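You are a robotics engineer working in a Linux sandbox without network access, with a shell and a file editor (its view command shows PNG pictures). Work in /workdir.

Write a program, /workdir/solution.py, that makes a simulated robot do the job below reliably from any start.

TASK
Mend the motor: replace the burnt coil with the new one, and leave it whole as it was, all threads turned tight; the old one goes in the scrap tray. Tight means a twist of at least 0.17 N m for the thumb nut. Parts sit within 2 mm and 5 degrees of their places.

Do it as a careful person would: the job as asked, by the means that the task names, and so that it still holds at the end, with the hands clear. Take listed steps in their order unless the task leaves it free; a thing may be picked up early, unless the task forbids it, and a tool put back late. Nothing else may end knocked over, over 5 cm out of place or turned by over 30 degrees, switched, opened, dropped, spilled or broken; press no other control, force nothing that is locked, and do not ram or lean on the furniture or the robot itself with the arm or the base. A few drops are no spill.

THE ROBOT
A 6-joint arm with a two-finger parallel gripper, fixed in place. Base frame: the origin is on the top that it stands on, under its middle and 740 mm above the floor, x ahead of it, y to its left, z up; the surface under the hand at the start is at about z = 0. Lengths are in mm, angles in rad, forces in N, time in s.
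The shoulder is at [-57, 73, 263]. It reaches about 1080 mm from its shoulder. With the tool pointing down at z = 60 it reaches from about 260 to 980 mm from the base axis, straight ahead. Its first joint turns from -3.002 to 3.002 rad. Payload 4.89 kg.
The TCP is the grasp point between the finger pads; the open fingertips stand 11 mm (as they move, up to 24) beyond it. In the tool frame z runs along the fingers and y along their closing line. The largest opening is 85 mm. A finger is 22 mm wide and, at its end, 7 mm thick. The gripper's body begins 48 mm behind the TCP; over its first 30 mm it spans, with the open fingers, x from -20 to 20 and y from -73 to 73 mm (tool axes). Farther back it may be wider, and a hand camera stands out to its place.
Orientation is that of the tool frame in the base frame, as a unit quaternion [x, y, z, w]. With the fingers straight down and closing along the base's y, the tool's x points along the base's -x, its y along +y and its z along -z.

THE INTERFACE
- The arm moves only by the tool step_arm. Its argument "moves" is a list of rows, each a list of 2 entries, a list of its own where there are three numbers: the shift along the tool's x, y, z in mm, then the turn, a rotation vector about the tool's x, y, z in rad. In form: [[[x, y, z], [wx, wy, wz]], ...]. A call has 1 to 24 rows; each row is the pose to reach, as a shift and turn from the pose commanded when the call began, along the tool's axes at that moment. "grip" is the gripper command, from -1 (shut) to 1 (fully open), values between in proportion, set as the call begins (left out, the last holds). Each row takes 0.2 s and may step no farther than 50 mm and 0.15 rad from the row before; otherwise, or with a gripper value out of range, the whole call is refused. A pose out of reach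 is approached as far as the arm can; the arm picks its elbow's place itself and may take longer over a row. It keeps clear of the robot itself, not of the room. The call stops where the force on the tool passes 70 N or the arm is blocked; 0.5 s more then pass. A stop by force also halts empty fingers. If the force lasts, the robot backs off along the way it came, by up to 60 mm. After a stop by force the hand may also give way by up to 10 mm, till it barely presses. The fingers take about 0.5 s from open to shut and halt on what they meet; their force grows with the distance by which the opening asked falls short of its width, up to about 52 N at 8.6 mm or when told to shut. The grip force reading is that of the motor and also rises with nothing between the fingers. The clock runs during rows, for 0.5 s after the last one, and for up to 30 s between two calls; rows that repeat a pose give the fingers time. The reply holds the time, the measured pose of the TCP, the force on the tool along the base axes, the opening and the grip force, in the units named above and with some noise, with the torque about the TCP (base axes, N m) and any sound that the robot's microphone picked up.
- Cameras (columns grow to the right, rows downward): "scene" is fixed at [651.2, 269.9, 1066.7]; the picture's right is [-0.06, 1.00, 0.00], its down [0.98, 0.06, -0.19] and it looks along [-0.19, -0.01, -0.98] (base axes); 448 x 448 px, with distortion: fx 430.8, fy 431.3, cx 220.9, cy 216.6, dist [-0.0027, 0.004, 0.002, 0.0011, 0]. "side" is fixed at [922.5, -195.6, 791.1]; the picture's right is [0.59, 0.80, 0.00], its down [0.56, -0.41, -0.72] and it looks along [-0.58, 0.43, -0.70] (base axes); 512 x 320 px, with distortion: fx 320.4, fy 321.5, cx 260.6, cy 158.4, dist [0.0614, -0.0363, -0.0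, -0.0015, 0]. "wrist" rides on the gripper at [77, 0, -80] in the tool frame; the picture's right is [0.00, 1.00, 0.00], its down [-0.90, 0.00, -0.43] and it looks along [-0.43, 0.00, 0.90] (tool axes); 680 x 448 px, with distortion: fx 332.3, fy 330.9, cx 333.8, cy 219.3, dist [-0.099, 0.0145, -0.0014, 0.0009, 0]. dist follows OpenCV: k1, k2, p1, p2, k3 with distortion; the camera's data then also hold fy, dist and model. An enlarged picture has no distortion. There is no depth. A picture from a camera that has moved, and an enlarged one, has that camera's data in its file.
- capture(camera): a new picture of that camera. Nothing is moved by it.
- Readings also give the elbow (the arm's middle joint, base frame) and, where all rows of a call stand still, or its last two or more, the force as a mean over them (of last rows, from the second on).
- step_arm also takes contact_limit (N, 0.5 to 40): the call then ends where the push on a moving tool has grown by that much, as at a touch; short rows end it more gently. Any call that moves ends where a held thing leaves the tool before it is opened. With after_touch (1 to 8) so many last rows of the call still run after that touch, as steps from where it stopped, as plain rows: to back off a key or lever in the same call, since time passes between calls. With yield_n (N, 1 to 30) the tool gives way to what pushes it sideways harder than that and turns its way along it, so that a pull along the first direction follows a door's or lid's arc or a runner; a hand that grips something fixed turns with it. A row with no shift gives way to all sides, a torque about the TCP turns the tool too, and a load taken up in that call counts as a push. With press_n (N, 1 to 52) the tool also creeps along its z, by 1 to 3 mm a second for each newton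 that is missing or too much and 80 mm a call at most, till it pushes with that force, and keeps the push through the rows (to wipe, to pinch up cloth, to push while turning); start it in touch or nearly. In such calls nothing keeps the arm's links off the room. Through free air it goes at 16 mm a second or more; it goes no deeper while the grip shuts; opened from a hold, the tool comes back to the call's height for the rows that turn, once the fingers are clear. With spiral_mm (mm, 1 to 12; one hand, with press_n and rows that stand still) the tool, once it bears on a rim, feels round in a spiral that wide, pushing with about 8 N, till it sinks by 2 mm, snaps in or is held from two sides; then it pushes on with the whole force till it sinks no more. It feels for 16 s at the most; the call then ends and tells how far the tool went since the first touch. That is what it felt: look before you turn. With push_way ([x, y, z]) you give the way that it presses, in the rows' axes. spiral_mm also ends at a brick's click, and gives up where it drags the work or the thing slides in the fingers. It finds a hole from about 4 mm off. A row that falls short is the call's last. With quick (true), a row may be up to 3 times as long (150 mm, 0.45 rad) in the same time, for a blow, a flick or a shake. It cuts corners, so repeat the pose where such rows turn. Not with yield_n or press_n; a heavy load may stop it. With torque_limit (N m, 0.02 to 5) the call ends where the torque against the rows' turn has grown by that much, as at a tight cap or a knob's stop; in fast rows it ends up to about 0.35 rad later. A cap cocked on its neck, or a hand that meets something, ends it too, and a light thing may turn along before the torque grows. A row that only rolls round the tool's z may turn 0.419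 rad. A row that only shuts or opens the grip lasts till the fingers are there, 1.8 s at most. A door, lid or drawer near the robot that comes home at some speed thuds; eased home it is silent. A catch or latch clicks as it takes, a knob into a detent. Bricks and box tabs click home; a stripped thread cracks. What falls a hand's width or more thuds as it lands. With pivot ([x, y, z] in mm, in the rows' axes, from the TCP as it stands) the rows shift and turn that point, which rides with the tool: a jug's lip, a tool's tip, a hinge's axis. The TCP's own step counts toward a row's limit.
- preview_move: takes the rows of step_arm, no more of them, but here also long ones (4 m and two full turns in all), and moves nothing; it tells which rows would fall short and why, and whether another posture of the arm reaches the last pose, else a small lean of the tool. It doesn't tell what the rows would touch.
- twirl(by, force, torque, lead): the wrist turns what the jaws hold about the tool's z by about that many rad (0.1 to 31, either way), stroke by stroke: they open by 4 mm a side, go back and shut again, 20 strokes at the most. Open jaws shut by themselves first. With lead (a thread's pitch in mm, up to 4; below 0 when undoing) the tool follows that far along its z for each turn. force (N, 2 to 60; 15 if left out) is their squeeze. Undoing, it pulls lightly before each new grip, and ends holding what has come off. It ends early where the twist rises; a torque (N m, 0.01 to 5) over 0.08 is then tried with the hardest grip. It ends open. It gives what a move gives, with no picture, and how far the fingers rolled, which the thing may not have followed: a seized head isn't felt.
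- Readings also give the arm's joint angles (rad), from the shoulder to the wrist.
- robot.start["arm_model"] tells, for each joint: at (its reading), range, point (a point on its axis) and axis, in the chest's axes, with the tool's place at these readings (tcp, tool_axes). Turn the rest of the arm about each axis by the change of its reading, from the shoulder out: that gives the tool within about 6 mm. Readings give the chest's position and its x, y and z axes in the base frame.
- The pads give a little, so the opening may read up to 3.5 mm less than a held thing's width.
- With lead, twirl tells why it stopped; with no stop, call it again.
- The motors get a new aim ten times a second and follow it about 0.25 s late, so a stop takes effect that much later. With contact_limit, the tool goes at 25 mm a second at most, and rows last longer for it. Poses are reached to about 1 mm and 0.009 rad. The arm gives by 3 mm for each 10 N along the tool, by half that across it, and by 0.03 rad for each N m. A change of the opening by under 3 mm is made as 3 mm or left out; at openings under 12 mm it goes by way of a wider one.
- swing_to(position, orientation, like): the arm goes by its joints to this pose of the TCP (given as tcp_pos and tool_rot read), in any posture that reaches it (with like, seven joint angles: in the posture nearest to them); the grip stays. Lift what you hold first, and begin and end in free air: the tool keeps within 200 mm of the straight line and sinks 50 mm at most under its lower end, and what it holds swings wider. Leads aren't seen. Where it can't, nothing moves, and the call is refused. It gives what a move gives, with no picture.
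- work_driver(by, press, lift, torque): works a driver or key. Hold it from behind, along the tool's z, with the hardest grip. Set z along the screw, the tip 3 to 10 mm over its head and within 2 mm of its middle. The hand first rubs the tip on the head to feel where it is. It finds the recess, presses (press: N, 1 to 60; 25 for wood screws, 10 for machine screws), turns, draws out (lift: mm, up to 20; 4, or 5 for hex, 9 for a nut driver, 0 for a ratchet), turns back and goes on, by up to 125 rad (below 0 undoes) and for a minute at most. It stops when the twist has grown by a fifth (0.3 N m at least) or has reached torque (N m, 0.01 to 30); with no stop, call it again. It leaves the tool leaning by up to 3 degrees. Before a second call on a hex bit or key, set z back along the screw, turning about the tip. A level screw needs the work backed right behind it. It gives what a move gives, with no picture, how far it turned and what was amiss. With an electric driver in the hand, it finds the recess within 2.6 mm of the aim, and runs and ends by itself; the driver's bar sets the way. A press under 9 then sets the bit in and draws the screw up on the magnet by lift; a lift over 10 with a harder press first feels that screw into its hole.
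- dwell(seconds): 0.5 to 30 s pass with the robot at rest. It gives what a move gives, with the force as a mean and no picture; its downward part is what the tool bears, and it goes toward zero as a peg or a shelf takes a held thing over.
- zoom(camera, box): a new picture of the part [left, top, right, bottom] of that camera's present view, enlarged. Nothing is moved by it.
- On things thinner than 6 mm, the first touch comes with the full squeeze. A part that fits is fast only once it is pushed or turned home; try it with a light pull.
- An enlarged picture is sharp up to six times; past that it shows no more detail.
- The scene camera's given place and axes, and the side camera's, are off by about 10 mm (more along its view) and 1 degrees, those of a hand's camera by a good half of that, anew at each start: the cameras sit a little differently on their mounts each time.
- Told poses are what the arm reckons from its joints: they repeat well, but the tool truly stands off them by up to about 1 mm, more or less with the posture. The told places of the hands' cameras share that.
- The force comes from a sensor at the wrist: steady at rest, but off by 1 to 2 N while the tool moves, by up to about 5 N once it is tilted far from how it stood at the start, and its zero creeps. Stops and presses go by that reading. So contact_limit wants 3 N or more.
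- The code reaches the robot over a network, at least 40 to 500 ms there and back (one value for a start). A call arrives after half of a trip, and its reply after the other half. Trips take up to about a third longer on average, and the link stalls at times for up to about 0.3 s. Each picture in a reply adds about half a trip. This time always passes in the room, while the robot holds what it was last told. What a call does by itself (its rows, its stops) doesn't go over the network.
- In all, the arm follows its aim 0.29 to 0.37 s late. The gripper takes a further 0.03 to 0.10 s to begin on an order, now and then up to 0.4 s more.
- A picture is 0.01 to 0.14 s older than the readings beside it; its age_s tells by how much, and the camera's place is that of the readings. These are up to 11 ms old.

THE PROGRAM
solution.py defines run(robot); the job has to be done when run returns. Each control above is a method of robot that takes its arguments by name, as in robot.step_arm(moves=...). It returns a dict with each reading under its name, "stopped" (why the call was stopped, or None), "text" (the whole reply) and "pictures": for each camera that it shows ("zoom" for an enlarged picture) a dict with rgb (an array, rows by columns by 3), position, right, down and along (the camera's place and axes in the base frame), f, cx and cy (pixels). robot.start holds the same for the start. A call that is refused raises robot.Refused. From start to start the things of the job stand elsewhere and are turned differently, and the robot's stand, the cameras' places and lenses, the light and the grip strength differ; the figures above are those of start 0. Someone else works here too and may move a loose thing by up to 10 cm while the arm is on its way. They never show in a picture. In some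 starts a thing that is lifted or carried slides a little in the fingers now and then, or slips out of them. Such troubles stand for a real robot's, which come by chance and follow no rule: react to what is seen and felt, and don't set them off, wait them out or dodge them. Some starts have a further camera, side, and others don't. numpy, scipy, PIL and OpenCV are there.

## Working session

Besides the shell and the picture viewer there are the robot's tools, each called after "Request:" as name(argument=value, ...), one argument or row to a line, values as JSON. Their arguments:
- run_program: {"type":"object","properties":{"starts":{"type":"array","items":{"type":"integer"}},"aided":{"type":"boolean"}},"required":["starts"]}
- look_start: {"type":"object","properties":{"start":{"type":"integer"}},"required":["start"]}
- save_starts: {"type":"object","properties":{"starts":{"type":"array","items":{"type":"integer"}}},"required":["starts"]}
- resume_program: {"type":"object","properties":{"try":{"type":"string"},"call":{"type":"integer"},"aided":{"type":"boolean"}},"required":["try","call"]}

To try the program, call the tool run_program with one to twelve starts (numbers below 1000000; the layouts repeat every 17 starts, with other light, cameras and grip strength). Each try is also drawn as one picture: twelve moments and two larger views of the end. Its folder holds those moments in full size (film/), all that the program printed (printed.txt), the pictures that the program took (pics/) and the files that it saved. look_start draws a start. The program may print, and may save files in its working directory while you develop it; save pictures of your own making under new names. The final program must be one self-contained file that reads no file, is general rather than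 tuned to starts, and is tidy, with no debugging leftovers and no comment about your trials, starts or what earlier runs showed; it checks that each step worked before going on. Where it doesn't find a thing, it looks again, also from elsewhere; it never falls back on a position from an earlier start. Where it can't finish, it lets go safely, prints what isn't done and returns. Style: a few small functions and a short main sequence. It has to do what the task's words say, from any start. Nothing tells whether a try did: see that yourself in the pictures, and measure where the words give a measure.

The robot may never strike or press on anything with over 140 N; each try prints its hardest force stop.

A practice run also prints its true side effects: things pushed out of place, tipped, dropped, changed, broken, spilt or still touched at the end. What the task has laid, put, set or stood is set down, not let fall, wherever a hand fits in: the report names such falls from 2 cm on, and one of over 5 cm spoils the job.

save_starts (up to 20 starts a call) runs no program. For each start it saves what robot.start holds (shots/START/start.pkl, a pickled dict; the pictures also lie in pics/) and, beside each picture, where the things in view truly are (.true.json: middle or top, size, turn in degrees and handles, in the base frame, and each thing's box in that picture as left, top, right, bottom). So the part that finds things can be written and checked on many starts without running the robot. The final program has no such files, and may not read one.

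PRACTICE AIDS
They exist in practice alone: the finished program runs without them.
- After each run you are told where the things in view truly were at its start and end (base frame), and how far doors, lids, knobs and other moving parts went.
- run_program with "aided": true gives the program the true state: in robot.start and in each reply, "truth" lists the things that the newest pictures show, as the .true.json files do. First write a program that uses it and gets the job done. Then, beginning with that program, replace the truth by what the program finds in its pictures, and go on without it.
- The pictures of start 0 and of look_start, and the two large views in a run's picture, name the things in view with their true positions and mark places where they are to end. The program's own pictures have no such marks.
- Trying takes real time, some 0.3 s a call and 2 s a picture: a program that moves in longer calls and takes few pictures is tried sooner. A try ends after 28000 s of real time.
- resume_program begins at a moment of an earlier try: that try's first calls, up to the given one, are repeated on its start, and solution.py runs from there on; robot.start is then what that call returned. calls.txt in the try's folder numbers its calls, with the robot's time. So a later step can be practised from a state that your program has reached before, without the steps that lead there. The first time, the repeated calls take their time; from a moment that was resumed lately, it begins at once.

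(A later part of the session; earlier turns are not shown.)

```bash
cd /workdir && cat src/c_vision.py
```

```text
# ---------------------------------------------------------------- pictures


def fingertip(opening):
    """How far the fingertips stand beyond the TCP."""
    return 57.15 * np.sqrt(1 - (0.636 - (85 - opening) / 114.3) ** 2) - 33.1


def finger_solids(opening):
    inner, tip = opening / 2 - 1, fingertip(opening) + 1
    finger = np.vstack([box((-13, 13), (inner, inner + 12), (tip - 1, tip)), box((-22, 22), (inner, 78), (-49, -48))])
    return [Solid(finger), Solid(finger * [1, -1, 1])]


def camera_pose(picture):
    return Pose(np.array(picture["position"], float),
                np.array([picture["right"], picture["down"], picture["along"]], float).T)


def tinted(colours, tint):
    """How much of a tint these colours have. Brass, with its dark flanks, counts the same in light and shade."""
    amount = colours @ np.array(tint, float)
    return amount / (colours.mean(-1) + 0.2) if tint == BRASS else amount


class Shot:
    """A wrist picture, scaled so that the grey table is white.
    Its screens are the things known to block the view, each a pose and its solids."""

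    def __init__(self, picture, mount, screens, zoom):
        self.camera, self.mount = camera_pose(picture), mount
        self.grain = np.sqrt(zoom)   # the pixels that count as one where edges are sought
        self.focal = np.array([picture["f"], picture.get("fy", picture["f"])])
        self.middle = np.array([picture["cx"], picture["cy"]])
        self.dist = np.array(picture.get("dist", [0] * 5), float)
        rgb = picture["rgb"].astype(np.float32)
        high, low = rgb.max(2), rgb.min(2)
        grey = (high - low < 0.25 * high) & (high > 55)
        self.rgb = rgb / (np.median(rgb[grey], 0) if grey.any() else np.float32(128))
        self.depth = self.depth_of(screens)

    def depth_of(self, screens):
        """For every other pixel, how far along the view the nearest screen is."""
        pixels = np.moveaxis(np.mgrid[:self.rgb.shape[1]:2, :self.rgb.shape[0]:2], 0, -1)
        flat = cv2.undistortPoints(((pixels - self.middle) / self.focal).reshape(-1, 1, 2), np.eye(3), self.dist)
        rays = self.lens()(np.c_[flat[:, 0], np.ones(len(flat))]).reshape(*pixels.shape[:2], 3)
        depth = np.full(pixels.shape[:2], np.inf)
        for pose, solids in screens:
            for solid in solids:
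                corners = np.maximum(self.project(pose(solid.points)) / 2, 0).astype(int)
                patch = tuple(map(slice, corners.min(0), corners.max(0) + 2))
                entry = solid.entry(pose.inverse()(self.lens().pos), pose.inverse()(rays[patch]))
                depth[patch] = np.minimum(depth[patch], entry)
        return depth

    def lens(self, change=0.0):
        """The camera's true pose: the told one, corrected by the error of its mount."""
        mount = self.mount + change
        return self.camera @ Pose(mount[:3], turn(mount[3:]))

    def project(self, points, change=0.0):
        seen = self.lens(change).inverse()(points)
        x, y = (np.clip(seen[..., k] / np.maximum(seen[..., 2], 1), -1.6, 1.6) for k in (0, 1))
        k1, k2, p1, p2, k3 = self.dist
        r2 = x * x + y * y
        scale = 1 + r2 * (k1 + r2 * (k2 + r2 * k3)) + 2 * p1 * y + 2 * p2 * x
        return np.stack([x * scale + p2 * r2, y * scale + p1 * r2], -1) * self.focal + self.middle

    def shows(self, points):
        """Which points are inside the picture and not behind a screen."""
        cells = np.rint(self.project(points) / 2).astype(int)
        inner = np.clip(cells, 2, np.array(self.depth.shape) - 3)
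        in_front = self.lens().inverse()(points)[..., 2] < self.depth[inner[..., 0], inner[..., 1]] + 3
        return (cells == inner).all(-1) & in_front

    def colours(self, pixels):
        at = [pixels[..., 1], pixels[..., 0]]
        return np.stack([map_coordinates(self.rgb[..., k], at, order=1, mode="nearest") for k in range(3)], -1)

    def top_view(self, middle, half, step):
        """The level plane through middle: its points, their colours, and which of them are shown."""
        x, y = np.mgrid[-half:half + step / 2:step, -half:half + step / 2:step]
        points = middle + np.stack([x, y, 0 * x], -1)
        return points, self.colours(self.project(points)), self.shows(points)


def outline(solid, part, pose, shot):
    """The points of a solid's outline that stand out from the rest of the part, in the part's frame,
    and their outward normals in the picture."""
    pixels = shot.project(pose(solid.points)).astype(np.float32)
    loop = cv2.convexHull(pixels, clockwise=False, returnPoints=False)[:, 0]
    loop = np.r_[loop, loop[0]]
    sides = np.diff(pixels[loop], axis=0)
    lengths = np.linalg.norm(sides, axis=1) + 1e-6
    ends = np.r_[0, np.cumsum(lengths)]
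    at = np.linspace(0, ends[-1], int(np.clip(ends[-1] / 4, 14, 60)), endpoint=False)
    points = np.stack([np.interp(at, ends, solid.points[loop, k]) for k in range(3)], 1)
    normals = (sides / lengths[:, None])[np.searchsorted(ends, at, "right") - 1] @ [[0, -1], [1, 0]]
    eye, nearest, keep = pose.inverse()(shot.lens().pos), np.full(len(at), np.inf), np.ones(len(at), bool)
    for other in part.solids:
        if other is not solid:
            entry = other.entry(eye, points)
            stands_out = (entry > 1) & (solid.tint is None or other.tint != solid.tint)
            keep, nearest = np.where(entry < nearest, stands_out, keep), np.minimum(nearest, entry)
    return points[keep], normals[keep]


def find_edges(shot, pixels, normals, tint, reach):
    """How far out along each normal the nearest strong edge lies, and how strong it is."""
    along = np.arange(-reach - 1.5, reach + 1.6, 0.5)
    profile = shot.colours(pixels[:, None] + along[:, None] * normals[:, None])
    if tint:
        strength = tinted(profile[:, :-4], tint) - tinted(profile[:, 4:], tint)
    else:
        strength = np.linalg.norm(profile[:, :-4] - profile[:, 4:], axis=2) / 1.7
    along = along[2:-2]
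    at = 1 + (strength * np.exp(-0.5 * (along / (reach + 1)) ** 2))[:, 1:-1].argmax(1)
    before, peak, after = (strength[np.arange(len(at)), at + k] for k in (-1, 0, 1))
    shift = np.clip((after - before) / np.maximum(4 * peak - 2 * before - 2 * after, 1e-6), -1, 1)
    return along[at] + 0.5 * shift, peak


def edge_terms(part, pose, shot, reach):
    """For each outline point: its miss in px, its weight, whether it is shown, whether it has an edge,
    and how it moves with the part's pose and with the camera's mount."""
    found = []
    for solid in part.solids:
        points, normals = outline(solid, part, pose, shot)
        miss, strength = find_edges(shot, shot.project(pose(points)), normals * shot.grain, solid.tint, reach)
        found.append((points, normals, miss, np.full(len(miss), 1.0 if solid.tint else 0.25), strength > 0.08))
    points, normals, miss, weight, strong = map(np.concatenate, zip(*found))
    pixels, steps, shown = shot.project(pose(points)), np.eye(6) * 1e-4, shot.shows(pose(points))
    moved = [shot.project(pose.nudged(s)(points)) for s in steps] + [shot.project(pose(points), s) for s in steps]
    return miss, weight, shown, strong & shown, ((np.array(moved) - pixels) * normals).sum(2).T / 1e-4 / shot.grain


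# How far a pose may be expected to change in a fit: x, y, z and the turns about them.
FLAT = np.array([30, 30, 1e-3, 1e-5, 1e-5, 0.5])
RAISED = np.array([30, 30, 5, 1e-5, 1e-5, 0.5])
FREE = np.array([30, 30, 15, 0.3, 0.3, 0.5])
MOUNT = np.array([5, 5, 10, 0.01, 0.01, 0.01])
# How many pixels far a fit looks for edges, round after round.
NARROW, WIDE = (9, 6, 4, 3, 2, 2), (26, 18, 13, 9, 6, 4, 3, 2, 2)


def fit(part, pose, shots, freedom, reaches=NARROW, calibrate=False):
    """Moves the part's outline onto the edges in the pictures; with calibrate, the camera's mount as well.
    Returns the pose and the share of the outline that lies on edges."""
    spread = np.r_[freedom, MOUNT if calibrate else MOUNT * 1e-5]
    total, score = np.r_[np.zeros(6), shots[0].mount * calibrate], 0.0
    for reach in reaches:
        terms = [edge_terms(part, pose, shot, reach) for shot in shots]
        miss, weight, shown, has_edge, slopes = map(np.concatenate, zip(*terms))
        score = weight[has_edge & (abs(miss) < 1.3)].sum() / max(weight[shown].sum(), 0.7 * weight.sum(), 1)
        change = np.zeros(12)
        for _ in range(4):
            trust = weight * has_edge / (1 + (4 * (miss - slopes @ change) / reach) ** 2)
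            change = np.linalg.solve(slopes.T * trust @ slopes + np.diag(spread ** -2.0),
                                     slopes.T * trust @ miss - total / spread ** 2)
        total += change
        pose = pose.nudged(change[:6])
        shots[0].mount += change[6:] * calibrate
    return pose, score


def likely_places(part, shot, near, half):
    """Places around near where the picture has the part's pattern, best first, each with the pattern's turn."""
    inner, outer, height = part.band
    step = max(1.0, outer / 20, half / 200)
    points, colours, shown = shot.top_view(near + height * UP, half + outer, step)
    x, y = np.mgrid[-int(1.4 * outer / step):int(1.4 * outer / step) + 1,
                    -int(1.4 * outer / step):int(1.4 * outer / step) + 1] * step
    radius = np.hypot(x, y)
    band, around = (inner <= radius) & (radius <= outer), radius <= 1.4 * outer
    if part.lobes:
        kernel = band * np.exp(1j * part.lobes * np.arctan2(-y, -x))
    else:
        kernel = band / band.sum() - around / around.sum()
    amount = tinted(colours, part.tint)
    answer = fftconvolve((amount - np.median(amount)) * shown, kernel, "same")
    strength = (abs(answer) if part.lobes else answer) * shown
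    peaks = np.argwhere((strength == maximum_filter(strength, int(outer / step))) & (strength > 0.2 * strength.max()))
    peaks = sorted(map(tuple, peaks), key=lambda at: -strength[at])[:6]
    return [(points[at] - height * UP, np.angle(answer[at]) / max(part.lobes, 1)) for at in peaks]


def guesses(part, place, yaw):
    """The ways in which a part whose pattern was seen at place may be resting there."""
    yaws = [yaw] if part.lobes or not part.period else np.arange(9) * np.pi / 9
    for tilt in part.tilts:
        for angle in np.arange(8) * np.pi / 4 if np.sin(tilt) > 0.1 else yaws:
            yield part.resting(turn(angle * UP) @ turn([tilt, 0, 0]), place)


def settle(part, guess, shots, reaches=NARROW):
    """Fits a part that is thought to rest at the guess; a fit at another height scores less."""
    pose, score = fit(part, guess, shots, RAISED, reaches)
    return pose, score - np.clip(0.05 * (abs(part.lowest(pose) - part.lowest(guess)) - 2), 0, 0.15)


def best(found):
    return max(found, key=lambda pair: pair[1])


def sightings(part, shots, near, half, count=6):
    """The poses around near at which the pictures may show the part, with their scores, best first."""
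    reaches = WIDE if part.size > 80 else NARROW
    found = [best(settle(part, guess, shots, reaches) for guess in guesses(part, place, yaw))
             for place, yaw in likely_places(part, shots[-1], near, half)[:count]]
    return sorted(found, key=lambda pair: -pair[1])


def bare_table(shot, middle, half, step):
    """Points of the table around middle, and how far each is from anything that isn't bare table."""
    points, colours, shown = shot.top_view(level(middle), half, step)
    colours = cv2.blur(colours, (3, 3))
    light = colours.mean(2)
    bare = shown & (np.ptp(colours, axis=2) < 0.16 * light) & (light > 0.5) & (light < 1.55)
    room = cv2.distanceTransform(np.pad(bare, 1).astype(np.uint8), cv2.DIST_L2, 5)[1:-1, 1:-1] * step
    return points.reshape(-1, 3), room.ravel()
```

```bash
cd /workdir && cat src/d_arm.py src/e_hands.py
```

```text
# ---------------------------------------------------------------- the arm

STILL = (ZERO, ZERO)
WRIST_END = 2.8   # how far the last joint is turned either way
CLEAR = 185.0     # at this height the empty hand passes over the whole motor,
HIGH = 285.0      # and at this one over everything on the table
APPROACH = 45.0   # the last stretch to a part, along the tool
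GIVE = 0.3        # mm by which the arm gives along the tool for each newton


class Mishap(Exception):
    """Something went wrong that another attempt may put right."""


class Arm:
    def __init__(self, robot):
        self.robot = robot
        self.mount = np.zeros(6)   # the error of the wrist camera's told pose
        self.load = None           # the part in the fingers
        self.hold = None           # and its pose in the tool's frame
        self.read(robot.start)
        self.aim = self.pose
        self.picture = robot.start["pictures"]["wrist"]
        self.camera = self.pose.inverse() @ camera_pose(self.picture)

    def read(self, reply):
        self.reply = reply
        self.pose = Pose(np.array(reply["tcp_pos"], float), Rotation.from_quat(reply["tool_rot"]).as_matrix())
        self.width, self.wrist = reply["width"], reply["joint angles"][-1]
        rough = reply["joint angles"][0] - self.wrist
        self.yaw = rough + wrap(bearing(self.pose.rot[:, 1]) - np.pi / 2 - rough)
        self.pitch = np.arctan2(self.pose.rot[2, 0], -self.pose.rot[2, 2])

    def step(self, rows, opening=None, **options):
        """One call. Keeps track of the commanded pose and of the load; tells whether it ended early."""
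        if opening is not None:
            options["grip"] = float(np.clip(opening / 42.5 - 1, -1, 1))
        self.read(self.robot.step_arm(moves=np.array(rows, float).tolist(), **options))
        aim = self.aim @ Pose(rows[-1][0], turn(rows[-1][1]))
        error = np.r_[self.pose.pos - aim.pos, rotvec(self.pose.rot @ aim.rot.T)]
        stopped = bool(self.reply["stopped"]) or np.linalg.norm(error[:3]) > 8
        self.aim = self.pose if stopped else aim.nudged(0.15 * error)
        if "press_n" in options:
            self.aim = self.pose.nudged(np.r_[0, 0, -GIVE * max(0.0, self.reply["ft_force"][2]), ZERO])
        if self.load and (self.width < self.load.grip.width - 6 or "left the tool" in str(self.reply["stopped"])):
            part, self.load = self.load, None
            part.pose = upright(level(self.pose.pos))
            raise Mishap(f"the {part.name} slipped out of the fingers")
        return stopped

    def row_to(self, pos, yaw, pitch):
        row = self.aim.inverse() @ Pose(pos, tool_axes(yaw, pitch))
        return row.pos, rotvec(row.rot)

    def move(self, pos, yaw=None, pitch=0.0, stride=40.0, **options):
        """A straight move. With a contact_limit it tells whether it touched; without, it has to arrive."""
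        here, goal = np.r_[self.aim.pos, self.yaw, self.pitch], np.r_[pos, self.yaw if yaw is None else yaw, pitch]
        count = int(max(np.linalg.norm((goal - here)[:3]) / stride, np.linalg.norm((goal - here)[3:]) / 0.13)) + 1
        way = [*np.linspace(here, goal, count + 1)[1:], goal]
        for stretch in np.array_split(way, len(way) // 23 + 1):
            if self.step([self.row_to(p[:3], *p[3:]) for p in stretch], **options):
                if "contact_limit" not in options:
                    raise Mishap("the arm was stopped on its way")
                return True
        return False

    def rise(self, height, **options):
        """Straight up to this height, if the tool is below it."""
        if self.aim.pos[2] < height - 1:
            return self.move(level(self.aim.pos, height), self.yaw, self.pitch, **options)

    def travel(self, pos, yaw, pitch=0.0, over=CLEAR, **options):
        """Up to the height over, across, and down to pos."""
        if apart(pos, self.aim.pos) > 10 or abs(yaw - self.yaw) + abs(pitch - self.pitch) > 0.1:
            self.rise(over)
            self.move(level(pos, max(over, pos[2])), yaw, pitch, **options)
        if np.linalg.norm(pos - self.aim.pos) > 0.5:
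            self.move(pos, yaw, pitch, **options)

    def roll(self, angle, screw=False, stride=0.4, **options):
        """Turns about the tool's axis, clockwise as seen from above; with screw it follows the thread."""
        sink = PITCH / (2 * np.pi) * screw
        turns = np.linspace(0, angle, int(abs(angle) / stride) + 2)[1:]
        return any(self.step([(a * sink * UP, a * UP) for a in stretch - (stretch[0] - turns[0])], **options)
                   for stretch in np.array_split(turns, len(turns) // 25 + 1))

    def jaws(self, opening):
        self.step([STILL], opening=opening)

    def shut(self, part, grip=None):
        self.jaws(0)
        if abs(self.width - (grip or part.grip).width) > 4:
            raise Mishap(f"the fingers missed the {part.name}")

    def twirl(self, **options):
        self.read(self.robot.twirl(**options))
        self.aim = self.pose
        return self.reply

    def let_go(self):
        if self.load:
            self.load.pose, self.load = self.pose @ self.hold, None
        self.jaws(self.width + 18)

    def reaches(self, pos, yaw, pitch):
        """Whether the tool can come down to this pose along its axis, and go straight up from it."""
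        back = pos - APPROACH * tool_axes(yaw, pitch)[:, 2]
        rows = [self.row_to(level(back, CLEAR), (self.yaw + yaw) / 2, 0.0)]
        rows += [self.row_to(point, yaw, pitch) for point in (level(back, CLEAR), back, pos, level(pos, CLEAR))]
        return "fall short" not in self.robot.preview_move(moves=np.array(rows).tolist())["text"]

    def look(self, screens=(), at=None, zoom=1.0):
        """A wrist picture; with zoom, one enlarged about the point at."""
        if zoom > 1:
            seen, size = (self.pose @ self.camera).inverse()(at), np.array(self.picture["rgb"].shape[1::-1])
            middle = seen[:2] / seen[2] * self.picture["f"] + [self.picture["cx"], self.picture["cy"]]
            corner = np.clip(middle - size / zoom / 2, 0, size - size / zoom)
            frame = np.r_[corner, corner + size / zoom].astype(int).tolist()
            picture = self.robot.zoom(camera="wrist", box=frame)["pictures"]["zoom"]
        else:
            picture = self.robot.capture(camera="wrist")["pictures"]["wrist"]
        return Shot(picture, self.mount, [(self.pose, finger_solids(self.width)), *screens], zoom)

    def hover(self, place, height, yaw=0.0):
        """Takes the open hand to over place, or as near to that as the arm goes with ease."""
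        reach = np.clip(apart(place, ZERO), 320 + height / 5, 960 - height / 2.5)
        yaw = np.clip(yaw, bearing(place) - 2.3, bearing(place) + 2.3)
        self.travel(reach * heading(bearing(place)) + height * UP, yaw, over=min(height, HIGH), opening=85)
# ---------------------------------------------------------------- finding, taking and setting down

# Places from which the wrist camera sees the table: x, y, height, yaw.
LOOKOUTS = [(500, 120, 400, np.pi / 2), (500, -100, 400, np.pi / 2), (700, 150, 340, 0.0),
            (460, 100, 380, 0.0), (500, 0, 400, -np.pi / 2), (450, 300, 400, np.pi / 2)]
PITCH_RANGE = (-0.55, 1.0)   # the camera limits it one way, the gripper's body the other
PLAY = 8.0                   # by how much the fingers open wider than the part that they go round
SURE = 0.6                   # the score from which a fit is trusted


def hand_points(opening):
    """Points over the fingers, the gripper's body and the camera, in the tool's frame."""
    tip, inner = fingertip(opening), opening / 2
    fingers = [(x, side * y, z) for x in (-11, 0, 11) for side in (-1, 1)
               for z, outer in ((tip, 7), (tip - 10, 9), (tip - 20, 12), (tip - 35, 24), (-48, 31), (-75, 31))
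               for y in (inner, inner + outer / 2, inner + outer)]
    palm = [(x, y, -48) for x in (-20, 0, 20) for y in np.arange(-40, 41, 10)]
    camera = [(x, y, z) for x in (50, 65, 80, 95) for y in (-24, -8, 8, 24) for z in (-66, -100)]
    body = [radius * heading(a) + z * UP for a in np.arange(12) * np.pi / 6
            for radius, z in ((40, -80), (42, -120), (45, -160))]
    return np.array(fingers + palm + camera + body, float)


def wrist_points(tool):
    """The middles of the wrist's joints, each of which takes up some 65 mm all round."""
    last = tool(-242 * UP)
    across = heading(bearing(last) - np.arcsin(94 / max(apart(last, ZERO), 94)) + np.pi / 2)
    link = np.cross(across, tool.axis)
    middle = last + 100 * link / np.linalg.norm(link)
    return np.array([last, middle, middle - 127 * across])


class Bench:
    """What is known of the things on the table, and the skills that need it."""

    def __init__(self, robot):
        self.arm = Arm(robot)
        self.propeller, self.cover, self.nuts = propeller(), cover(), [thumb_nut(), thumb_nut()]
        self.old_coil, self.new_coil, self.tray = burnt_coil(), new_coil(), scrap_tray()
        self.parts = [self.propeller, self.cover, *self.nuts, self.old_coil, self.new_coil, self.tray]
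        self.motor, self.fixtures = None, motor_solids() + backdrop_solids()
        self.table = None    # the latest map of the bare table
        self.blocked = []    # grasps at which the hand met something unseen

    def things(self, but):
        """The motor and the parts whose place is known, each as its pose and its solids."""
        known = [(p.pose, p.solids) for p in self.parts if p.pose and p not in (but, self.tray)]
        return known + [(self.motor, self.fixtures)] if self.motor else []

    # -- finding

    def view(self, part, place, height, yaw=0.0, **framing):
        back = self.motor.pos[1] + 170 if self.motor else 300
        self.arm.hover((place[0], min(place[1], back)), height, yaw)
        return self.arm.look(self.things(but=part), **framing)

    def wide_views(self, part):
        """Pictures in which to seek a part, each with the middle and reach of the search."""
        if part.pose:
            for yaw in (0.0, np.pi / 2, -np.pi / 2):
                yield self.view(part, part.pose.pos, 340, yaw), level(self.arm.pose.pos), 300
        for x, y, height, yaw in LOOKOUTS:
            yield self.view(part, (x, y), height, yaw), level((x, y)) + 50 * heading(yaw), 420

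    def floor(self, part, place):
        """The height of what would bear the part at this place."""
        if part.home and apart(place, part.home.pos) < 5:
            return part.home.pos[2]
        for under, half, height in ((self.motor, (75, 50), BASE_TOP), (self.tray.pose, (72, 57), TRAY_FLOOR)):
            if under and part is not self.tray and all(abs(under.inverse()(place)[:2]) < half):
                return height
        return 0.0

    def is_twin(self, part, pose):
        """Whether this is where the part's twin is."""
        return any(other is not part and other.name == part.name and other.pose
                   and apart(other.pose(8 * UP), pose(8 * UP)) < 15 for other in self.parts)

    def identify(self, part, guess, shots):
        """The part's pose, if these pictures show it at about the guess."""
        middle = part.middle(guess)
        found = [settle(part, guess, shots, WIDE)]
        if found[0][1] < 0.85:
            for height in {self.floor(part, middle), 10 * round(max(0.0, part.lowest(guess)) / 10)}:
                found += sightings(part, shots, level(middle, height), 25, count=2)
        for pose, score in sorted(found, key=lambda pair: -pair[1])[:3]:
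            leaning, better = fit(part, pose, shots, FREE)
            pose, score = (leaning, better) if better > score + 0.2 else (pose, score)
            above = part.lowest(pose) - self.floor(part, part.middle(pose))
            is_new = part is self.old_coil and fit(self.new_coil, pose, shots, RAISED)[1] > SURE
            if score > SURE and above > -5 and not is_new and not self.is_twin(part, pose):
                return fit(part, pose.nudged(np.r_[-above * UP, ZERO]), shots, FLAT, (3, 2))[0] if above < 3 else pose

    def examine(self, part, guess, yaw=0.0):
        """The part's pose from two enlarged pictures, if it is at about the guess."""
        middle = part.middle(guess)
        shots = [self.view(part, middle + side * heading(yaw + np.pi / 2), HIGH + max(0.0, middle[2] - 20) / 2, yaw,
                           at=middle, zoom=130 / (part.size + 30)) for side in (90, -70)]
        return self.identify(part, guess, shots)

    def leads(self, part):
        """Poses worth a close look, each with the yaw from which it was seen."""
        if part.pose:
            yield part.pose, 0.0
        for shot, middle, half in self.wide_views(part):
            found = sightings(part, [shot], middle, half)
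            if part.home and part.pose:
                for height in (BASE_TOP, part.home.pos[2]):
                    found += sightings(part, [shot], level(self.motor.pos, height), 70, count=3)
            found = [pair for pair in found if pair[1] > SURE - 0.1 and not self.is_twin(part, pair[0])]
            yield from [(pose, self.arm.yaw) for pose, _ in sorted(found, key=lambda pair: -pair[1])[:2]]

    def find(self, part):
        for guess, yaw in self.leads(part):
            pose = self.examine(part, guess, yaw)
            if pose:
                part.pose = pose
                return pose
        raise Mishap(f"the {part.name} was not found")

    # -- room

    def clearance(self, tool, opening, but):
        """How near hand and wrist come to the table, the motor or a part other than but; fingertips may go low."""
        hand, joints = tool(hand_points(opening)), wrist_points(tool)
        gaps = [hand[hand_points(opening)[:, 2] < -20, 2].min(), joints[:, 2].min() - 100]
        for pose, solids in self.things(but):
            gaps += [min(solid.gap(pose.inverse()(hand)), solid.gap(pose.inverse()(joints)) - 65) for solid in solids]
        return min(gaps)

    def map_table(self):
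        side = self.motor.pos + [30, -150, 0]
        self.arm.hover(side, 340)
        self.table = bare_table(self.arm.look(), side + [100, 0, 0], 330, 5)

    def free_spots(self, part):
        """Places to stand a part on, best first: near the motor, in easy reach and with room all round."""
        points, room = self.table
        for other in self.parts:
            if other.pose and other is not part:
                room = np.minimum(room, np.linalg.norm((points - other.pose.pos)[:, :2], axis=1) - other.size)
        to_motor = np.linalg.norm((points - self.motor.pos)[:, :2], axis=1)
        usable = (room > part.size + 15) & (to_motor > 130) & (np.linalg.norm(points, axis=1) > 385)
        cost = to_motor + 3 * np.maximum(points[:, 1] - self.motor.pos[1], 0) - 2 * np.minimum(room - part.size, 45)
        for point, *_ in self.blocked:
            usable &= np.linalg.norm((points - point)[:, :2], axis=1) > 40
        return points[usable][np.argsort(cost[usable])]

    # -- taking

    def grasps(self, part, pose, grip):
        """Ways to take a part across its waist, as (cost, TCP, yaw, pitch).
        One that lies askew is taken so that pitching the tool will bring it as near to standing as can be."""
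        if np.sin(pose.tilt) > 0.1:
            yaws = bearing(pose.axis) + np.pi * np.arange(-1, 2)
        elif part is self.cover:
            yaws = wrap(pose.yaw, np.pi) + np.pi * np.arange(-1, 2)
        else:
            yaws = np.arange(-9, 10) * np.pi / 12
        for yaw in (y for y in yaws if abs(y) < 2.4):
            lean = np.arctan2(pose.axis @ heading(yaw), pose.axis[2])
            for pitch in [np.clip(lean, *PITCH_RANGE), *np.linspace(*PITCH_RANGE, 12)]:
                slant = wrap(lean - pitch)
                left = abs(slant + np.clip(-slant, *PITCH_RANGE))
                pos = pose(grip.waist * UP) - grip.depth * tool_axes(yaw, pitch)[:, 2]
                tips = pos[2] - fingertip(grip.width) * np.cos(pitch) - 11 * abs(np.sin(pitch))
                if left <= max(0.0, pose.tilt - 0.5):
                    cost = 40 * (abs(slant) > 0.03) + 20 * abs(pitch) + 100 * left + 2 * abs(yaw)
                    yield cost, pos + max(0.0, part.lowest(pose) + 1.5 - tips) * UP, yaw, pitch

    def best_grasp(self, part, pose, grip):
        ranked = []
        for cost, pos, yaw, pitch in self.grasps(part, pose, grip):
            tool = Pose(pos, tool_axes(yaw, pitch))
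            hand = (pose.inverse() @ tool)(hand_points(grip.width + PLAY))
            gap = self.clearance(tool, grip.width + PLAY, but=part)
            cost += 8 * max(0.0, 8 - gap) + 200 * (gap < -1) + 0.3 * max(0.0, tool(-242 * UP)[1] - self.motor.pos[1])
            cost += sum(100 * (apart(pos, p) < 20 and abs(wrap(yaw - y, np.pi)) < 0.5) for p, y in self.blocked)
            if gap > -8 and min(solid.gap(hand) for solid in part.solids) > 0:
                ranked.append((cost, pos, yaw, pitch))
        for _, pos, yaw, pitch in sorted(ranked, key=lambda grasp: grasp[0])[:60]:
            if self.arm.reaches(pos, yaw, pitch):
                return pos, yaw, pitch
        raise Mishap(f"the {part.name} is out of reach")

    def descend(self, part, pos, yaw, pitch=0.0):
        """Brings the fingers, opened just wide enough, down round a part; tells by how much they stopped short."""
        arm = self.arm
        if not arm.move(pos, yaw, pitch, stride=3, contact_limit=5):
            return ZERO
        if np.linalg.norm(arm.pose.pos - pos) > 4.5:
            self.blocked.append((pos, yaw))
            raise Mishap(f"the hand met something on its way to the {part.name}")
        arm.move(arm.pose.pos + 2 * UP, yaw, pitch)
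        return arm.aim.pos - pos

    def close_on(self, part, pose, grip):
        """Shuts the fingers on a part that has this pose, and notes how it sits once they have squared it up."""
        arm = self.arm
        arm.shut(part, grip)
        seen = arm.pose.inverse() @ pose
        rot = turn(np.cross(seen.axis, seen.axis * [1, 0, 1])) @ seen.rot
        arm.load, arm.hold = part, Pose(seen(grip.waist * UP) * [1, 0, 1] - grip.waist * rot[:, 2], rot)

    def pick_up(self, part, pose):
        """Takes a loose part that has this pose and lifts it a little."""
        arm, grip = self.arm, part.grip if pose.tilt < 0.8 else part.belly
        pos, yaw, pitch = self.best_grasp(part, pose, grip)
        arm.travel(pos - APPROACH * tool_axes(yaw, pitch)[:, 2], yaw, pitch, opening=grip.width + PLAY)
        seen, score = fit(part, pose, [arm.look(self.things(but=part))], FLAT, WIDE[2:])
        shift = seen(grip.waist * UP) - pose(grip.waist * UP)
        if score < SURE - 0.15 or np.linalg.norm(shift) > 5:
            raise Mishap(f"the {part.name} is not where it was")
        short = self.descend(part, pos + shift, yaw, pitch)
        self.close_on(part, seen.nudged(np.r_[short[2] * UP, ZERO]), grip)
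        arm.rise(pos[2] + 12, stride=5)

    @property
    def slant(self):
        """The angle between the held part's axis and the tool's, about the closing line."""
        axis = self.arm.hold.axis
        return np.arctan2(-axis[0], -axis[2])

    # -- setting down

    def tool_for(self, foot, yaw, pitch):
        """The TCP that puts the held part's foot at this place."""
        return foot - tool_axes(yaw, pitch) @ self.arm.hold.pos

    def height_for(self, lowest, pitch):
        """The TCP's height that puts the lowest point of the held part at this height."""
        return lowest - (self.arm.hold(self.arm.load.corners) @ tool_axes(0, pitch).T)[:, 2].min()

    def carry(self, place, yaw, pitch=0.0):
        """Takes the held part to over place: low over the table, and high only where the way leads past the motor."""
        arm, last = self.arm, 0
        way = np.linspace(arm.aim.pos, self.tool_for(place, yaw, pitch), 30)
        near = [apart(point, self.motor.pos) < arm.load.size + 90 for point in way]
        pitches = np.linspace(min(arm.pitch, pitch, 0.0), max(arm.pitch, pitch, 0.0), 7)
        for stop in [k for k in range(3, 26) if not near[k] and (near[k - 1] or near[k + 1])] + [29]:
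            lowest = SHAFT_TOP + 12 if any(near[last:stop + 1]) else 50
            height, last = max(self.height_for(lowest, p) for p in pitches), stop
            if abs(arm.pitch) > 0.1:
                arm.travel(level(arm.aim.pos, height), arm.yaw, over=height)
            arm.travel(level(way[stop], height), yaw, over=height)
        arm.travel(arm.aim.pos, yaw, pitch, over=0)

    def set_down(self, place, yaw, pitch):
        """Lowers the held part from over place till it rests there, and draws the open fingers back.
        A part that still leans sinks onto its foot as they go."""
        arm, part = self.arm, self.arm.load
        pos = level(self.tool_for(place, yaw, pitch), self.height_for(place[2], pitch))
        if arm.aim.pos[2] > pos[2] + 60:
            arm.move(pos + 55 * UP, yaw, pitch)
        if not arm.move(pos + 10 * UP, yaw, pitch, stride=5, contact_limit=6):
            arm.move(pos - 12 * UP, yaw, pitch, stride=1.5, contact_limit=4)
        if arm.pose.pos[2] > pos[2] + 12:
            self.blocked.append((pos, yaw))
            raise Mishap(f"something is in the way of the {part.name}")
        arm.let_go()
        arm.move(arm.aim.pos - self.retreat(part, pitch) * arm.aim.axis, yaw, pitch, stride=10)

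    @staticmethod
    def retreat(part, pitch):
        return APPROACH + (1.3 * part.size if pitch > 0.5 else 0.0)

    def release_pitch(self):
        """The pitch that stands the held part up, or comes nearest to that with the hand still clear of the table."""
        body = hand_points(min(85, self.arm.width + 18))
        body = body[body[:, 2] < -20]
        for pitch in np.linspace(np.clip(-self.slant, PITCH_RANGE[0], 1.45), 0.0, 30):
            if Pose(self.height_for(0, pitch) * UP, tool_axes(0, pitch))(body)[:, 2].min() > 10:
                return pitch
        return 0.0

    def park(self):
        """Sets the held part down on a free spot, as upright as the tool can turn it."""
        arm, part, pitch = self.arm, self.arm.load, self.release_pitch()
        for spot, yaw in product(self.free_spots(part)[::7][:80], (0.0, -0.8, 0.8, -1.57, 1.57)):
            tool = Pose(level(self.tool_for(spot, yaw, pitch), self.height_for(0, pitch)), tool_axes(yaw, pitch))
            ends = (tool, tool @ upright(-self.retreat(part, pitch) * UP))
            if all(self.clearance(end, arm.width + 18, but=part) > 9 for end in ends) and arm.reaches(tool.pos, yaw, pitch):
                self.carry(spot, yaw, pitch)
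                return self.set_down(spot, yaw, pitch)
        raise Mishap(f"there is no free spot for the {part.name}")
```

```bash
cd /workdir && cat src/f_job.py; cat src/z_dev.py; cat dev/drops.py; cat dev/sum.sh
```

```text
# ---------------------------------------------------------------- the job

LOOSE = 34.0              # the opening at which the fingers turn freely between a nut and the shaft
SNUG, TIGHT = 0.07, 0.33  # N m; the latter with a margin over the 0.17 that the task asks for


def locate_motor(bench):
    """Finds the motor by its propeller. Two opposite views cancel the error of the camera's mount."""
    arm, part = bench.arm, bench.propeller
    for shot, middle, half in bench.wide_views(part):
        for pose, score in sightings(part, [shot], level(middle, PROPELLER_SEAT), half, count=3)[:1]:
            if score < 0.4:
                continue
            shots = [bench.view(part, pose.pos, 300, yaw) for yaw in (np.pi / 2, -np.pi / 2)]
            views = [sightings(part, [s], level(pose.pos, PROPELLER_SEAT), 40, count=1)[0][0] for s in shots]
            pose = upright(level((views[0].pos + views[1].pos) / 2, PROPELLER_SEAT), views[0].yaw)
            pose, score = fit(part, pose, shots, FLAT, (30, 22, 16, 12, 9, 6, 4, 3, 2, 2), calibrate=True)
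            if score > 0.8:
                part.home, part.pose, part.mounted = pose, pose, True
                bench.motor = upright(level(pose.pos))
                return
            arm.mount[:] = 0
    raise Mishap("the motor was not found")


def measure_motor(bench):
    """Measures the motor, and the camera's mount with it, on the cover's holes and nuts."""
    part, place = shut_cover(), level(bench.motor.pos, COVER_SEAT)
    shots = [bench.view(part, place + [0, side, 0], height, yaw) for side, height, yaw in
             ((-70, 270, 0.0), (70, 270, 0.0), (0, CLEAR, np.pi / 2), (0, CLEAR, -np.pi / 2))]
    pose, _ = best(fit(part, upright(place, yaw), shots[:2], FLAT) for yaw in np.arange(-6, 6) * np.pi / 12)
    pose, score = fit(part, upright(place, wrap(pose.yaw, np.pi)), shots, FLAT, (9, 6, 5, 4, 3, 2, 2), calibrate=True)
    if score < 0.7:
        raise Mishap("the motor's cover was not made out")
    motor = bench.motor = upright(level(pose.pos), pose.yaw)
    seats = {bench.cover: COVER_SEAT * UP, bench.old_coil: COIL_SEAT * UP, bench.new_coil: COIL_SEAT * UP,
             bench.nuts[0]: (-STUD, 0, NUT_SEAT), bench.nuts[1]: (STUD, 0, NUT_SEAT)}
    for part, seat in seats.items():
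        part.home = motor @ upright(seat)
        if part is not bench.new_coil:
            part.pose, part.mounted = part.home, True
    bench.propeller.home = upright(motor(PROPELLER_SEAT * UP), bench.propeller.home.yaw)


def straddle(bench, part, foot):
    """Brings the open fingers down round a part on the motor whose foot is at this height."""
    arm, pos, yaw = bench.arm, level(part.home.pos, foot + part.grip.height), bench.motor.yaw
    arm.travel(pos + 30 * UP, yaw, opening=part.grip.width + PLAY)
    bench.descend(part, pos, yaw)


def is_fast(arm):
    """Tries the gripped part with a light pull; one that is loose stays lifted."""
    start = arm.aim.pos
    held = arm.move(start + 6 * UP, stride=1, contact_limit=5)
    if held:
        arm.move(start)
    return held


def stroke(arm, nut, angle):
    """Takes a new grip on a nut and turns it by this angle; tells whether it met resistance."""
    if abs(arm.wrist + angle) > WRIST_END + 0.01:
        arm.jaws(LOOSE)
        arm.roll(-np.copysign(WRIST_END, angle) - arm.wrist)
    arm.shut(nut)
    if angle > 0:
        return arm.roll(angle, screw=True, torque_limit=0.15)
    return arm.roll(angle, screw=arm.aim.pos[2] < THREAD_TOP + nut.grip.height, torque_limit=0.7)


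def unscrew(arm, nut):
    for _ in range(14):
        stroke(arm, nut, -2 * WRIST_END)
        if arm.aim.pos[2] > THREAD_TOP + nut.grip.height - 0.6 and not is_fast(arm):
            return
    raise Mishap("a thumb nut does not come off")


def take(bench, part):
    """Gets a part into the fingers, off its shaft or stud or from where it lies."""
    arm, pose = bench.arm, part.pose if part.mounted else bench.find(part)
    if apart(pose.pos, part.home.pos) > 5 or pose.tilt > 0.15:
        return bench.pick_up(part, pose)
    straddle(bench, part, pose.pos[2])
    if part in bench.nuts:
        unscrew(arm, part)
        pose = upright(arm.pose.pos - part.grip.height * UP)
    bench.close_on(part, pose, part.grip)
    part.mounted = False
    arm.rise(bench.height_for((STUD_TOP if part in bench.nuts else SHAFT_TOP) + 12, 0), stride=6)


def fetch(bench, part):
    """Gets a part into the fingers in line with the tool, standing it up first if need be."""
    for _ in range(5):
        take(bench, part)
        if abs(bench.slant) < 0.1:
            return
        bench.park()
    raise Mishap(f"the {part.name} could not be stood up")


def remove(bench, part):
    bench.map_table()
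    take(bench, part)
    bench.park()


def is_scrapped(bench):
    inside = bench.find(bench.tray).inverse()(bench.old_coil.middle(bench.find(bench.old_coil)))
    return abs(inside[0]) < 55 and abs(inside[1]) < 40 and inside[2] < 38


def scrap_old_coil(bench):
    coil = bench.old_coil
    if not coil.mounted and is_scrapped(bench):
        return
    place = level(bench.find(bench.tray).pos, TRAY_FLOOR)
    fetch(bench, coil)
    bench.carry(place, 0.0)
    bench.set_down(place, 0.0, 0.0)
    if not is_scrapped(bench):
        raise Mishap("the burnt coil is not in the scrap tray")


def insert(bench, part, top, seat):
    """Fetches a part and lowers it over the shaft or stud that ends at the height top, till its foot is at seat."""
    arm, home = bench.arm, part.home
    bench.map_table()
    fetch(bench, part)
    yaw = wrap(home.yaw - Pose(ZERO, tool_axes(0) @ arm.hold.rot).yaw, part.period) if part.period else home.yaw
    pitch = -bench.slant if abs(bench.slant) > 0.02 else 0.0
    bench.carry(home.pos, yaw)
    arm.move(bench.tool_for(level(home.pos, top + 10), yaw, pitch), yaw, pitch)
    foot = home.pos
    for _ in range(4):
        arm.move(bench.tool_for(level(foot, seat - 2), yaw, pitch), yaw, pitch, stride=2, contact_limit=6)
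        if (arm.pose @ arm.hold).pos[2] < seat + 2:
            return
        arm.step([STILL] * 3, press_n=6, spiral_mm=4)
        foot = (arm.pose @ arm.hold).pos
    if foot[2] > seat + 4.5:
        raise Mishap(f"the {part.name} does not go into its place")


def confirm_seated(bench, part):
    """Lets go of a part on the motor and sees that it sits in its place."""
    home = part.home
    bench.arm.let_go()
    pose = bench.examine(part, home) or bench.examine(part, home, np.pi / 2)
    if not pose or apart(pose.pos, home.pos) > 2.5 or pose.pos[2] > home.pos[2] + 3 or pose.tilt > 0.08:
        part.pose = pose or part.pose
        raise Mishap(f"the {part.name} does not sit in its place")
    part.pose, part.mounted = home, True


def refit(bench, part):
    insert(bench, part, SHAFT_TOP, part.home.pos[2])
    confirm_seated(bench, part)


def fit_nut(bench, nut):
    """Starts a nut on its stud and runs it down to just short of the cover."""
    arm = bench.arm
    if nut.mounted:
        return
    insert(bench, nut, STUD_TOP, THREAD_TOP)
    arm.load, nut.pose = None, upright(level(nut.home.pos, THREAD_TOP))
    first = WRIST_END - arm.wrist
    arm.roll(first, screw=True)
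    arm.jaws(LOOSE)
    arm.move(level(nut.home.pos, THREAD_TOP + nut.grip.height - 0.4))
    stroke(arm, nut, 2 * WRIST_END)
    if not is_fast(arm):
        arm.jaws(LOOSE)
        raise Mishap("a thumb nut has not taken its thread")
    nut.pose, nut.mounted = nut.home, True
    for angle in np.full(5, (34 - first - 2 * WRIST_END) / 5):
        if stroke(arm, nut, angle):
            break
    arm.jaws(LOOSE)
    arm.roll(-arm.wrist)


def run_down(bench, nut):
    """Turns a nut on till it bears on the cover."""
    straddle(bench, nut, NUT_SEAT)
    for _ in range(4):
        if "torque asked for" in str(bench.arm.twirl(by=16, lead=PITCH, force=25, torque=SNUG)["stopped"]):
            return
    raise Mishap("a thumb nut does not come down")


def tighten(bench, nut):
    """Turns a nut on by small steps till the wrist feels it tight; tells whether it was so at once."""
    arm = bench.arm
    straddle(bench, nut, NUT_SEAT)
    zero = arm.reply["ft_torque"][2]
    arm.shut(nut)
    for count in range(40):
        arm.step([(ZERO, 0.04 * UP)] * 2)
        if arm.reply["ft_torque"][2] - zero > TIGHT:
            break
    arm.jaws(LOOSE)
    return count < 8


def tighten_nuts(bench):
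    """The nut that comes down first tips the cover, so it is eased again till the other one is down too."""
    first, second = bench.nuts
    run_down(bench, first)
    stroke(bench.arm, first, -1.5)
    bench.arm.jaws(LOOSE)
    run_down(bench, second)
    rounds = ([tighten(bench, nut) for nut in bench.nuts] for _ in range(6))
    if not any(map(all, rounds)):
        raise Mishap("the thumb nuts do not stay tight")


def press_home(bench, part):
    """Presses on top of a part with the shut fingers, ever harder; tells whether it snapped in."""
    arm, top = bench.arm, level(part.home.pos, part.home.pos[2] + part.height + fingertip(0))
    arm.rise(top[2] + 12)
    arm.jaws(0)
    arm.move(top - 3 * UP, stride=1.5, contact_limit=4)
    for force in (25, 38, 52):
        arm.step([STILL] * 8, press_n=force)
        snapped = "snap" in arm.reply["text"]
        if snapped:
            break
    arm.rise(top[2] + 15)
    return snapped


def fit_propeller(bench):
    arm, part = bench.arm, bench.propeller
    insert(bench, part, SHAFT_TOP, PROPELLER_SEAT + 1.5)
    arm.let_go()
    if not press_home(bench, part):
        straddle(bench, part, PROPELLER_SEAT)
        arm.shut(part)
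        if not is_fast(arm):
            raise Mishap("the propeller has not snapped onto the shaft")
    confirm_seated(bench, part)


def tidy_up(bench):
    """After a mishap: backs out, and sets down whatever is still held."""
    arm = bench.arm
    if arm.load:
        if apart(arm.pose.pos, bench.motor.pos) < 70:
            arm.rise(bench.height_for(SHAFT_TOP + 12, arm.pitch), stride=6)
        bench.park()
    else:
        arm.jaws(max(arm.width + 10, LOOSE))
        arm.step([(-back * UP, ZERO) for back in (10, 20, 30, 40, 40)])
        arm.move(level(arm.aim.pos, max(arm.aim.pos[2], CLEAR)), arm.yaw, stride=20)


def attempt(bench, step, *args):
    """Does a step, and again after a mishap; tells whether it got done."""
    for count in range(8):
        try:
            if count:
                tidy_up(bench)
            step(bench, *args)
            return True
        except (Mishap, bench.arm.robot.Refused) as mishap:
            print(f"Trouble: {mishap}.")
    return False


def plan(bench):
    return [("finding the motor", locate_motor),
            ("taking off the propeller", remove, bench.propeller),
            ("measuring the motor", measure_motor),
            *[("taking off a thumb nut", remove, nut) for nut in bench.nuts],
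            ("taking off the cover", remove, bench.cover),
            ("scrapping the burnt coil", scrap_old_coil),
            ("fitting the new coil", refit, bench.new_coil),
            ("fitting the cover", refit, bench.cover),
            *[("fitting a thumb nut", fit_nut, nut) for nut in bench.nuts],
            ("tightening the thumb nuts", tighten_nuts),
            ("fitting the propeller", fit_propeller),
            ("checking the scrap tray", scrap_old_coil)]


def run(robot):
    bench = Bench(robot)
    steps = plan(bench)
    while steps and attempt(bench, *steps[0][1:]):
        steps.pop(0)
    if steps:
        attempt(bench, tidy_up)
        print("Not done: " + "; ".join(step[0] for step in steps) + ".")
    else:
        print("The motor is mended.")


# ================= development hooks =================
import pickle, time, functools
np.set_printoptions(suppress=True, precision=2, linewidth=200)
_log = open('log.txt', 'w', buffering=1)
_state = {'t': 0.0, 'calls': 0, 'truth': [], 'bench': None}
def _say(*a): print('%6.1f #%d' % (_state['t'], _state['calls']), *a, file=_log)
_print = print
def print(*a, **k):
    if not k: _say('PRINT', *a)
    _print(*a, **k)
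def _show(p): return 'None' if p is None else '%s tilt %.1f yaw %.1f' % (p.pos, np.degrees(p.tilt), np.degrees(p.yaw))
class _Robot:
    def __init__(s, r): s._r = r; s.start = r.start; s.Refused = r.Refused
    def __getattr__(s, name):
        f = getattr(s._r, name)
        def g(**k):
            _state['calls'] += 1
            assert _state['t'] < _state.get('limit', 2000) and _state['calls'] < 3000, 'watchdog'
            r = f(**k)
            _state['t'] = r.get('t', _state['t'])
            if name == 'step_arm':
                heard = [l for l in r['text'].split('\n') if 'heard' in l or 'spiral' in l or 'felt' in l or 'sank' in l]
                _say('   step', len(k['moves']), {a: (round(b, 2) if isinstance(b, float) else b) for a, b in k.items() if a != 'moves'}, r['tcp_pos'], 'j6', r['joint angles'][-1], 'F', r['ft_force'], 'Tz', r['ft_torque'][2], 'w', r['width'], (r['stopped'] or '')[:70], heard or '')
            if name == 'twirl':
                _say('  twirl', k, r['tcp_pos'], r.get('fingers rolled'), r['stopped'], [l for l in r['text'].split('\n') if 'heard' in l] or '')
            if name in ('capture', 'zoom'):
                _state['truth'] = r.get('truth', []); _state['pic'] = r['pictures']['wrist' if name == 'capture' else 'zoom']
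            return r
        return g
def _truth(name):
    return ' | '.join('%s tilt %s yaw %s z %s' % (t.get('centre'), t.get('tilt'), t.get('yaw'), t.get('foot_top_z')) for t in _state['truth'] if name.split()[-1] in t['name'] and (name.split()[-1] != 'coil' or name in t['name']))
_shots = []
_look = Arm.look
def _look2(self, screens=(), **k):
    s = _look(self, screens, **k); s.call = _state['calls']
    names = {id(p.solids): p.name for p in _state['bench'].parts}
    _shots.append(dict(call=s.call, screens=[(tuple(q), names.get(id(so), 'motor')) for q, so in screens], at=k.get('at'), cam={k: v for k, v in _state['pic'].items() if k != 'rgb'}, tool=tuple(self.pose), width=self.width, mount=self.mount.copy(), truth=_state['truth'], load=self.load and self.load.name, hold=self.load and tuple(self.hold)))
    return s
Arm.look = _look2
_sightings = sightings
def sightings(part, shots, *a, **k):
    r = _sightings(part, shots, *a, **k)
    _say('  sight', part.name, [s.call for s in shots], '; '.join('%s %.2f' % (_show(p), s) for p, s in r[:3]))
    return r
_fit = fit
def fit(*a, **k):
    r = _fit(*a, **k); _state['score'] = r[1]
    if k.get('calibrate'): _say('  calib', _show(r[0]), round(r[1], 2), a[2][0].mount[:3], np.degrees(a[2][0].mount[3:]))
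    return r
def _wrap(owner, name, post):
    f = owner[name] if isinstance(owner, dict) else getattr(owner, name)
    @functools.wraps(f)
    def g(*a, **k):
        r = f(*a, **k); post(r, *a); return r
    if isinstance(owner, dict): owner[name] = g
    else: setattr(owner, name, g)
_wrap(Bench, 'examine', lambda r, b, part, *a: _say(' examine', part.name, _show(r), 'mid', r and part.middle(r), 'TRUE', _truth(part.name)))
_wrap(Bench, 'best_grasp', lambda r, b, part, pose, grip: _say(' grasp', part.name, r[0], np.degrees(r[1:])))
_wrap(globals(), 'tighten', lambda r, b, n: _say(' tighten', n.home.pos[0], r, 'j6', b.arm.wrist))
_wrap(Bench, 'descend', lambda r, b, *a: r.any() and _say(' descend short', r))
_wrap(Bench, 'set_down', lambda r, b, place, yaw, pitch: _say(' set', place, np.degrees([yaw, pitch])))
_attempt = attempt
def attempt(bench, step, *args):
    _state['bench'] = bench
    _say('STEP', step.__name__, *[a.name for a in args])
    try: return _attempt(bench, step, *args)
    finally: pickle.dump(_shots, open('shots.pkl', 'wb'))
_run = run
def run(robot):
    try: _run(_Robot(robot))
    except Exception as e:
        import traceback; _say('CRASH', traceback.format_exc()); _print('CRASH', repr(e)[:150]); return
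    if _state['bench'] and 'truth' in robot.start:
        arm = _state['bench'].arm; arm.look()
        for n in ('propeller', 'nut', 'cover', 'new coil', 'rotor'): _say('END', n, _truth(n))


# dev only: let things fall on purpose, to practise the recovery
_state['limit'] = 2400
_drop = {'rng': None, 'left': None, 'armed': False}
_step0, _carry0 = Arm.step, Bench.carry
def _carry1(self, *a, **k):
    if _drop['rng'] is None:
        _drop['rng'] = np.random.default_rng(int(self.arm.robot.start['pictures']['wrist']['rgb'].sum()) % 100000 + SEED)
        _drop['left'] = dict(DROPS)
    n = self.arm.load.name
    _drop['armed'] = _drop['left'].get(n, 0) > 0 and _drop['rng'].random() < 0.6
    try: return _carry0(self, *a, **k)
    finally: _drop['armed'] = False
def _step1(self, rows, opening=None, **o):
    if _drop['armed'] and self.load and np.linalg.norm(rows[-1][0][:2]) > 30:
        _drop['armed'] = False; _drop['left'][self.load.name] -= 1
        k = int(_drop['rng'].integers(0, len(rows) - 1)); part = self.load
        if k:
            _step0(self, rows[:k])
            base = Pose(rows[k - 1][0], turn(rows[k - 1][1])).inverse()
            rows = [base @ Pose(r[0], turn(r[1])) for r in rows[k:]]; rows = [(r.pos, rotvec(r.rot)) for r in rows]
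        _say('DROP', part.name, self.pose.pos); self.load = None
        _step0(self, rows[:3], opening=self.width + 10); self.load = part
        return _step0(self, [STILL], opening=0)
    return _step0(self, rows, opening, **o)
Arm.step, Bench.carry = _step1, _carry1
SEED = 0
DROPS = {'thumb nut': 2, 'cover': 1, 'propeller': 1, 'burnt coil': 1, 'new coil': 1}
#!/bin/bash
# usage: sum.sh RUN  -> troubles per start
for d in /workdir/runs/$1_start*; do echo "== $(basename $d)"; grep -E 'PRINT|DROP|CRASH|Error|descend short|passed its limit|crack' $d/log.txt | cut -c1-${2:-150}; done
```

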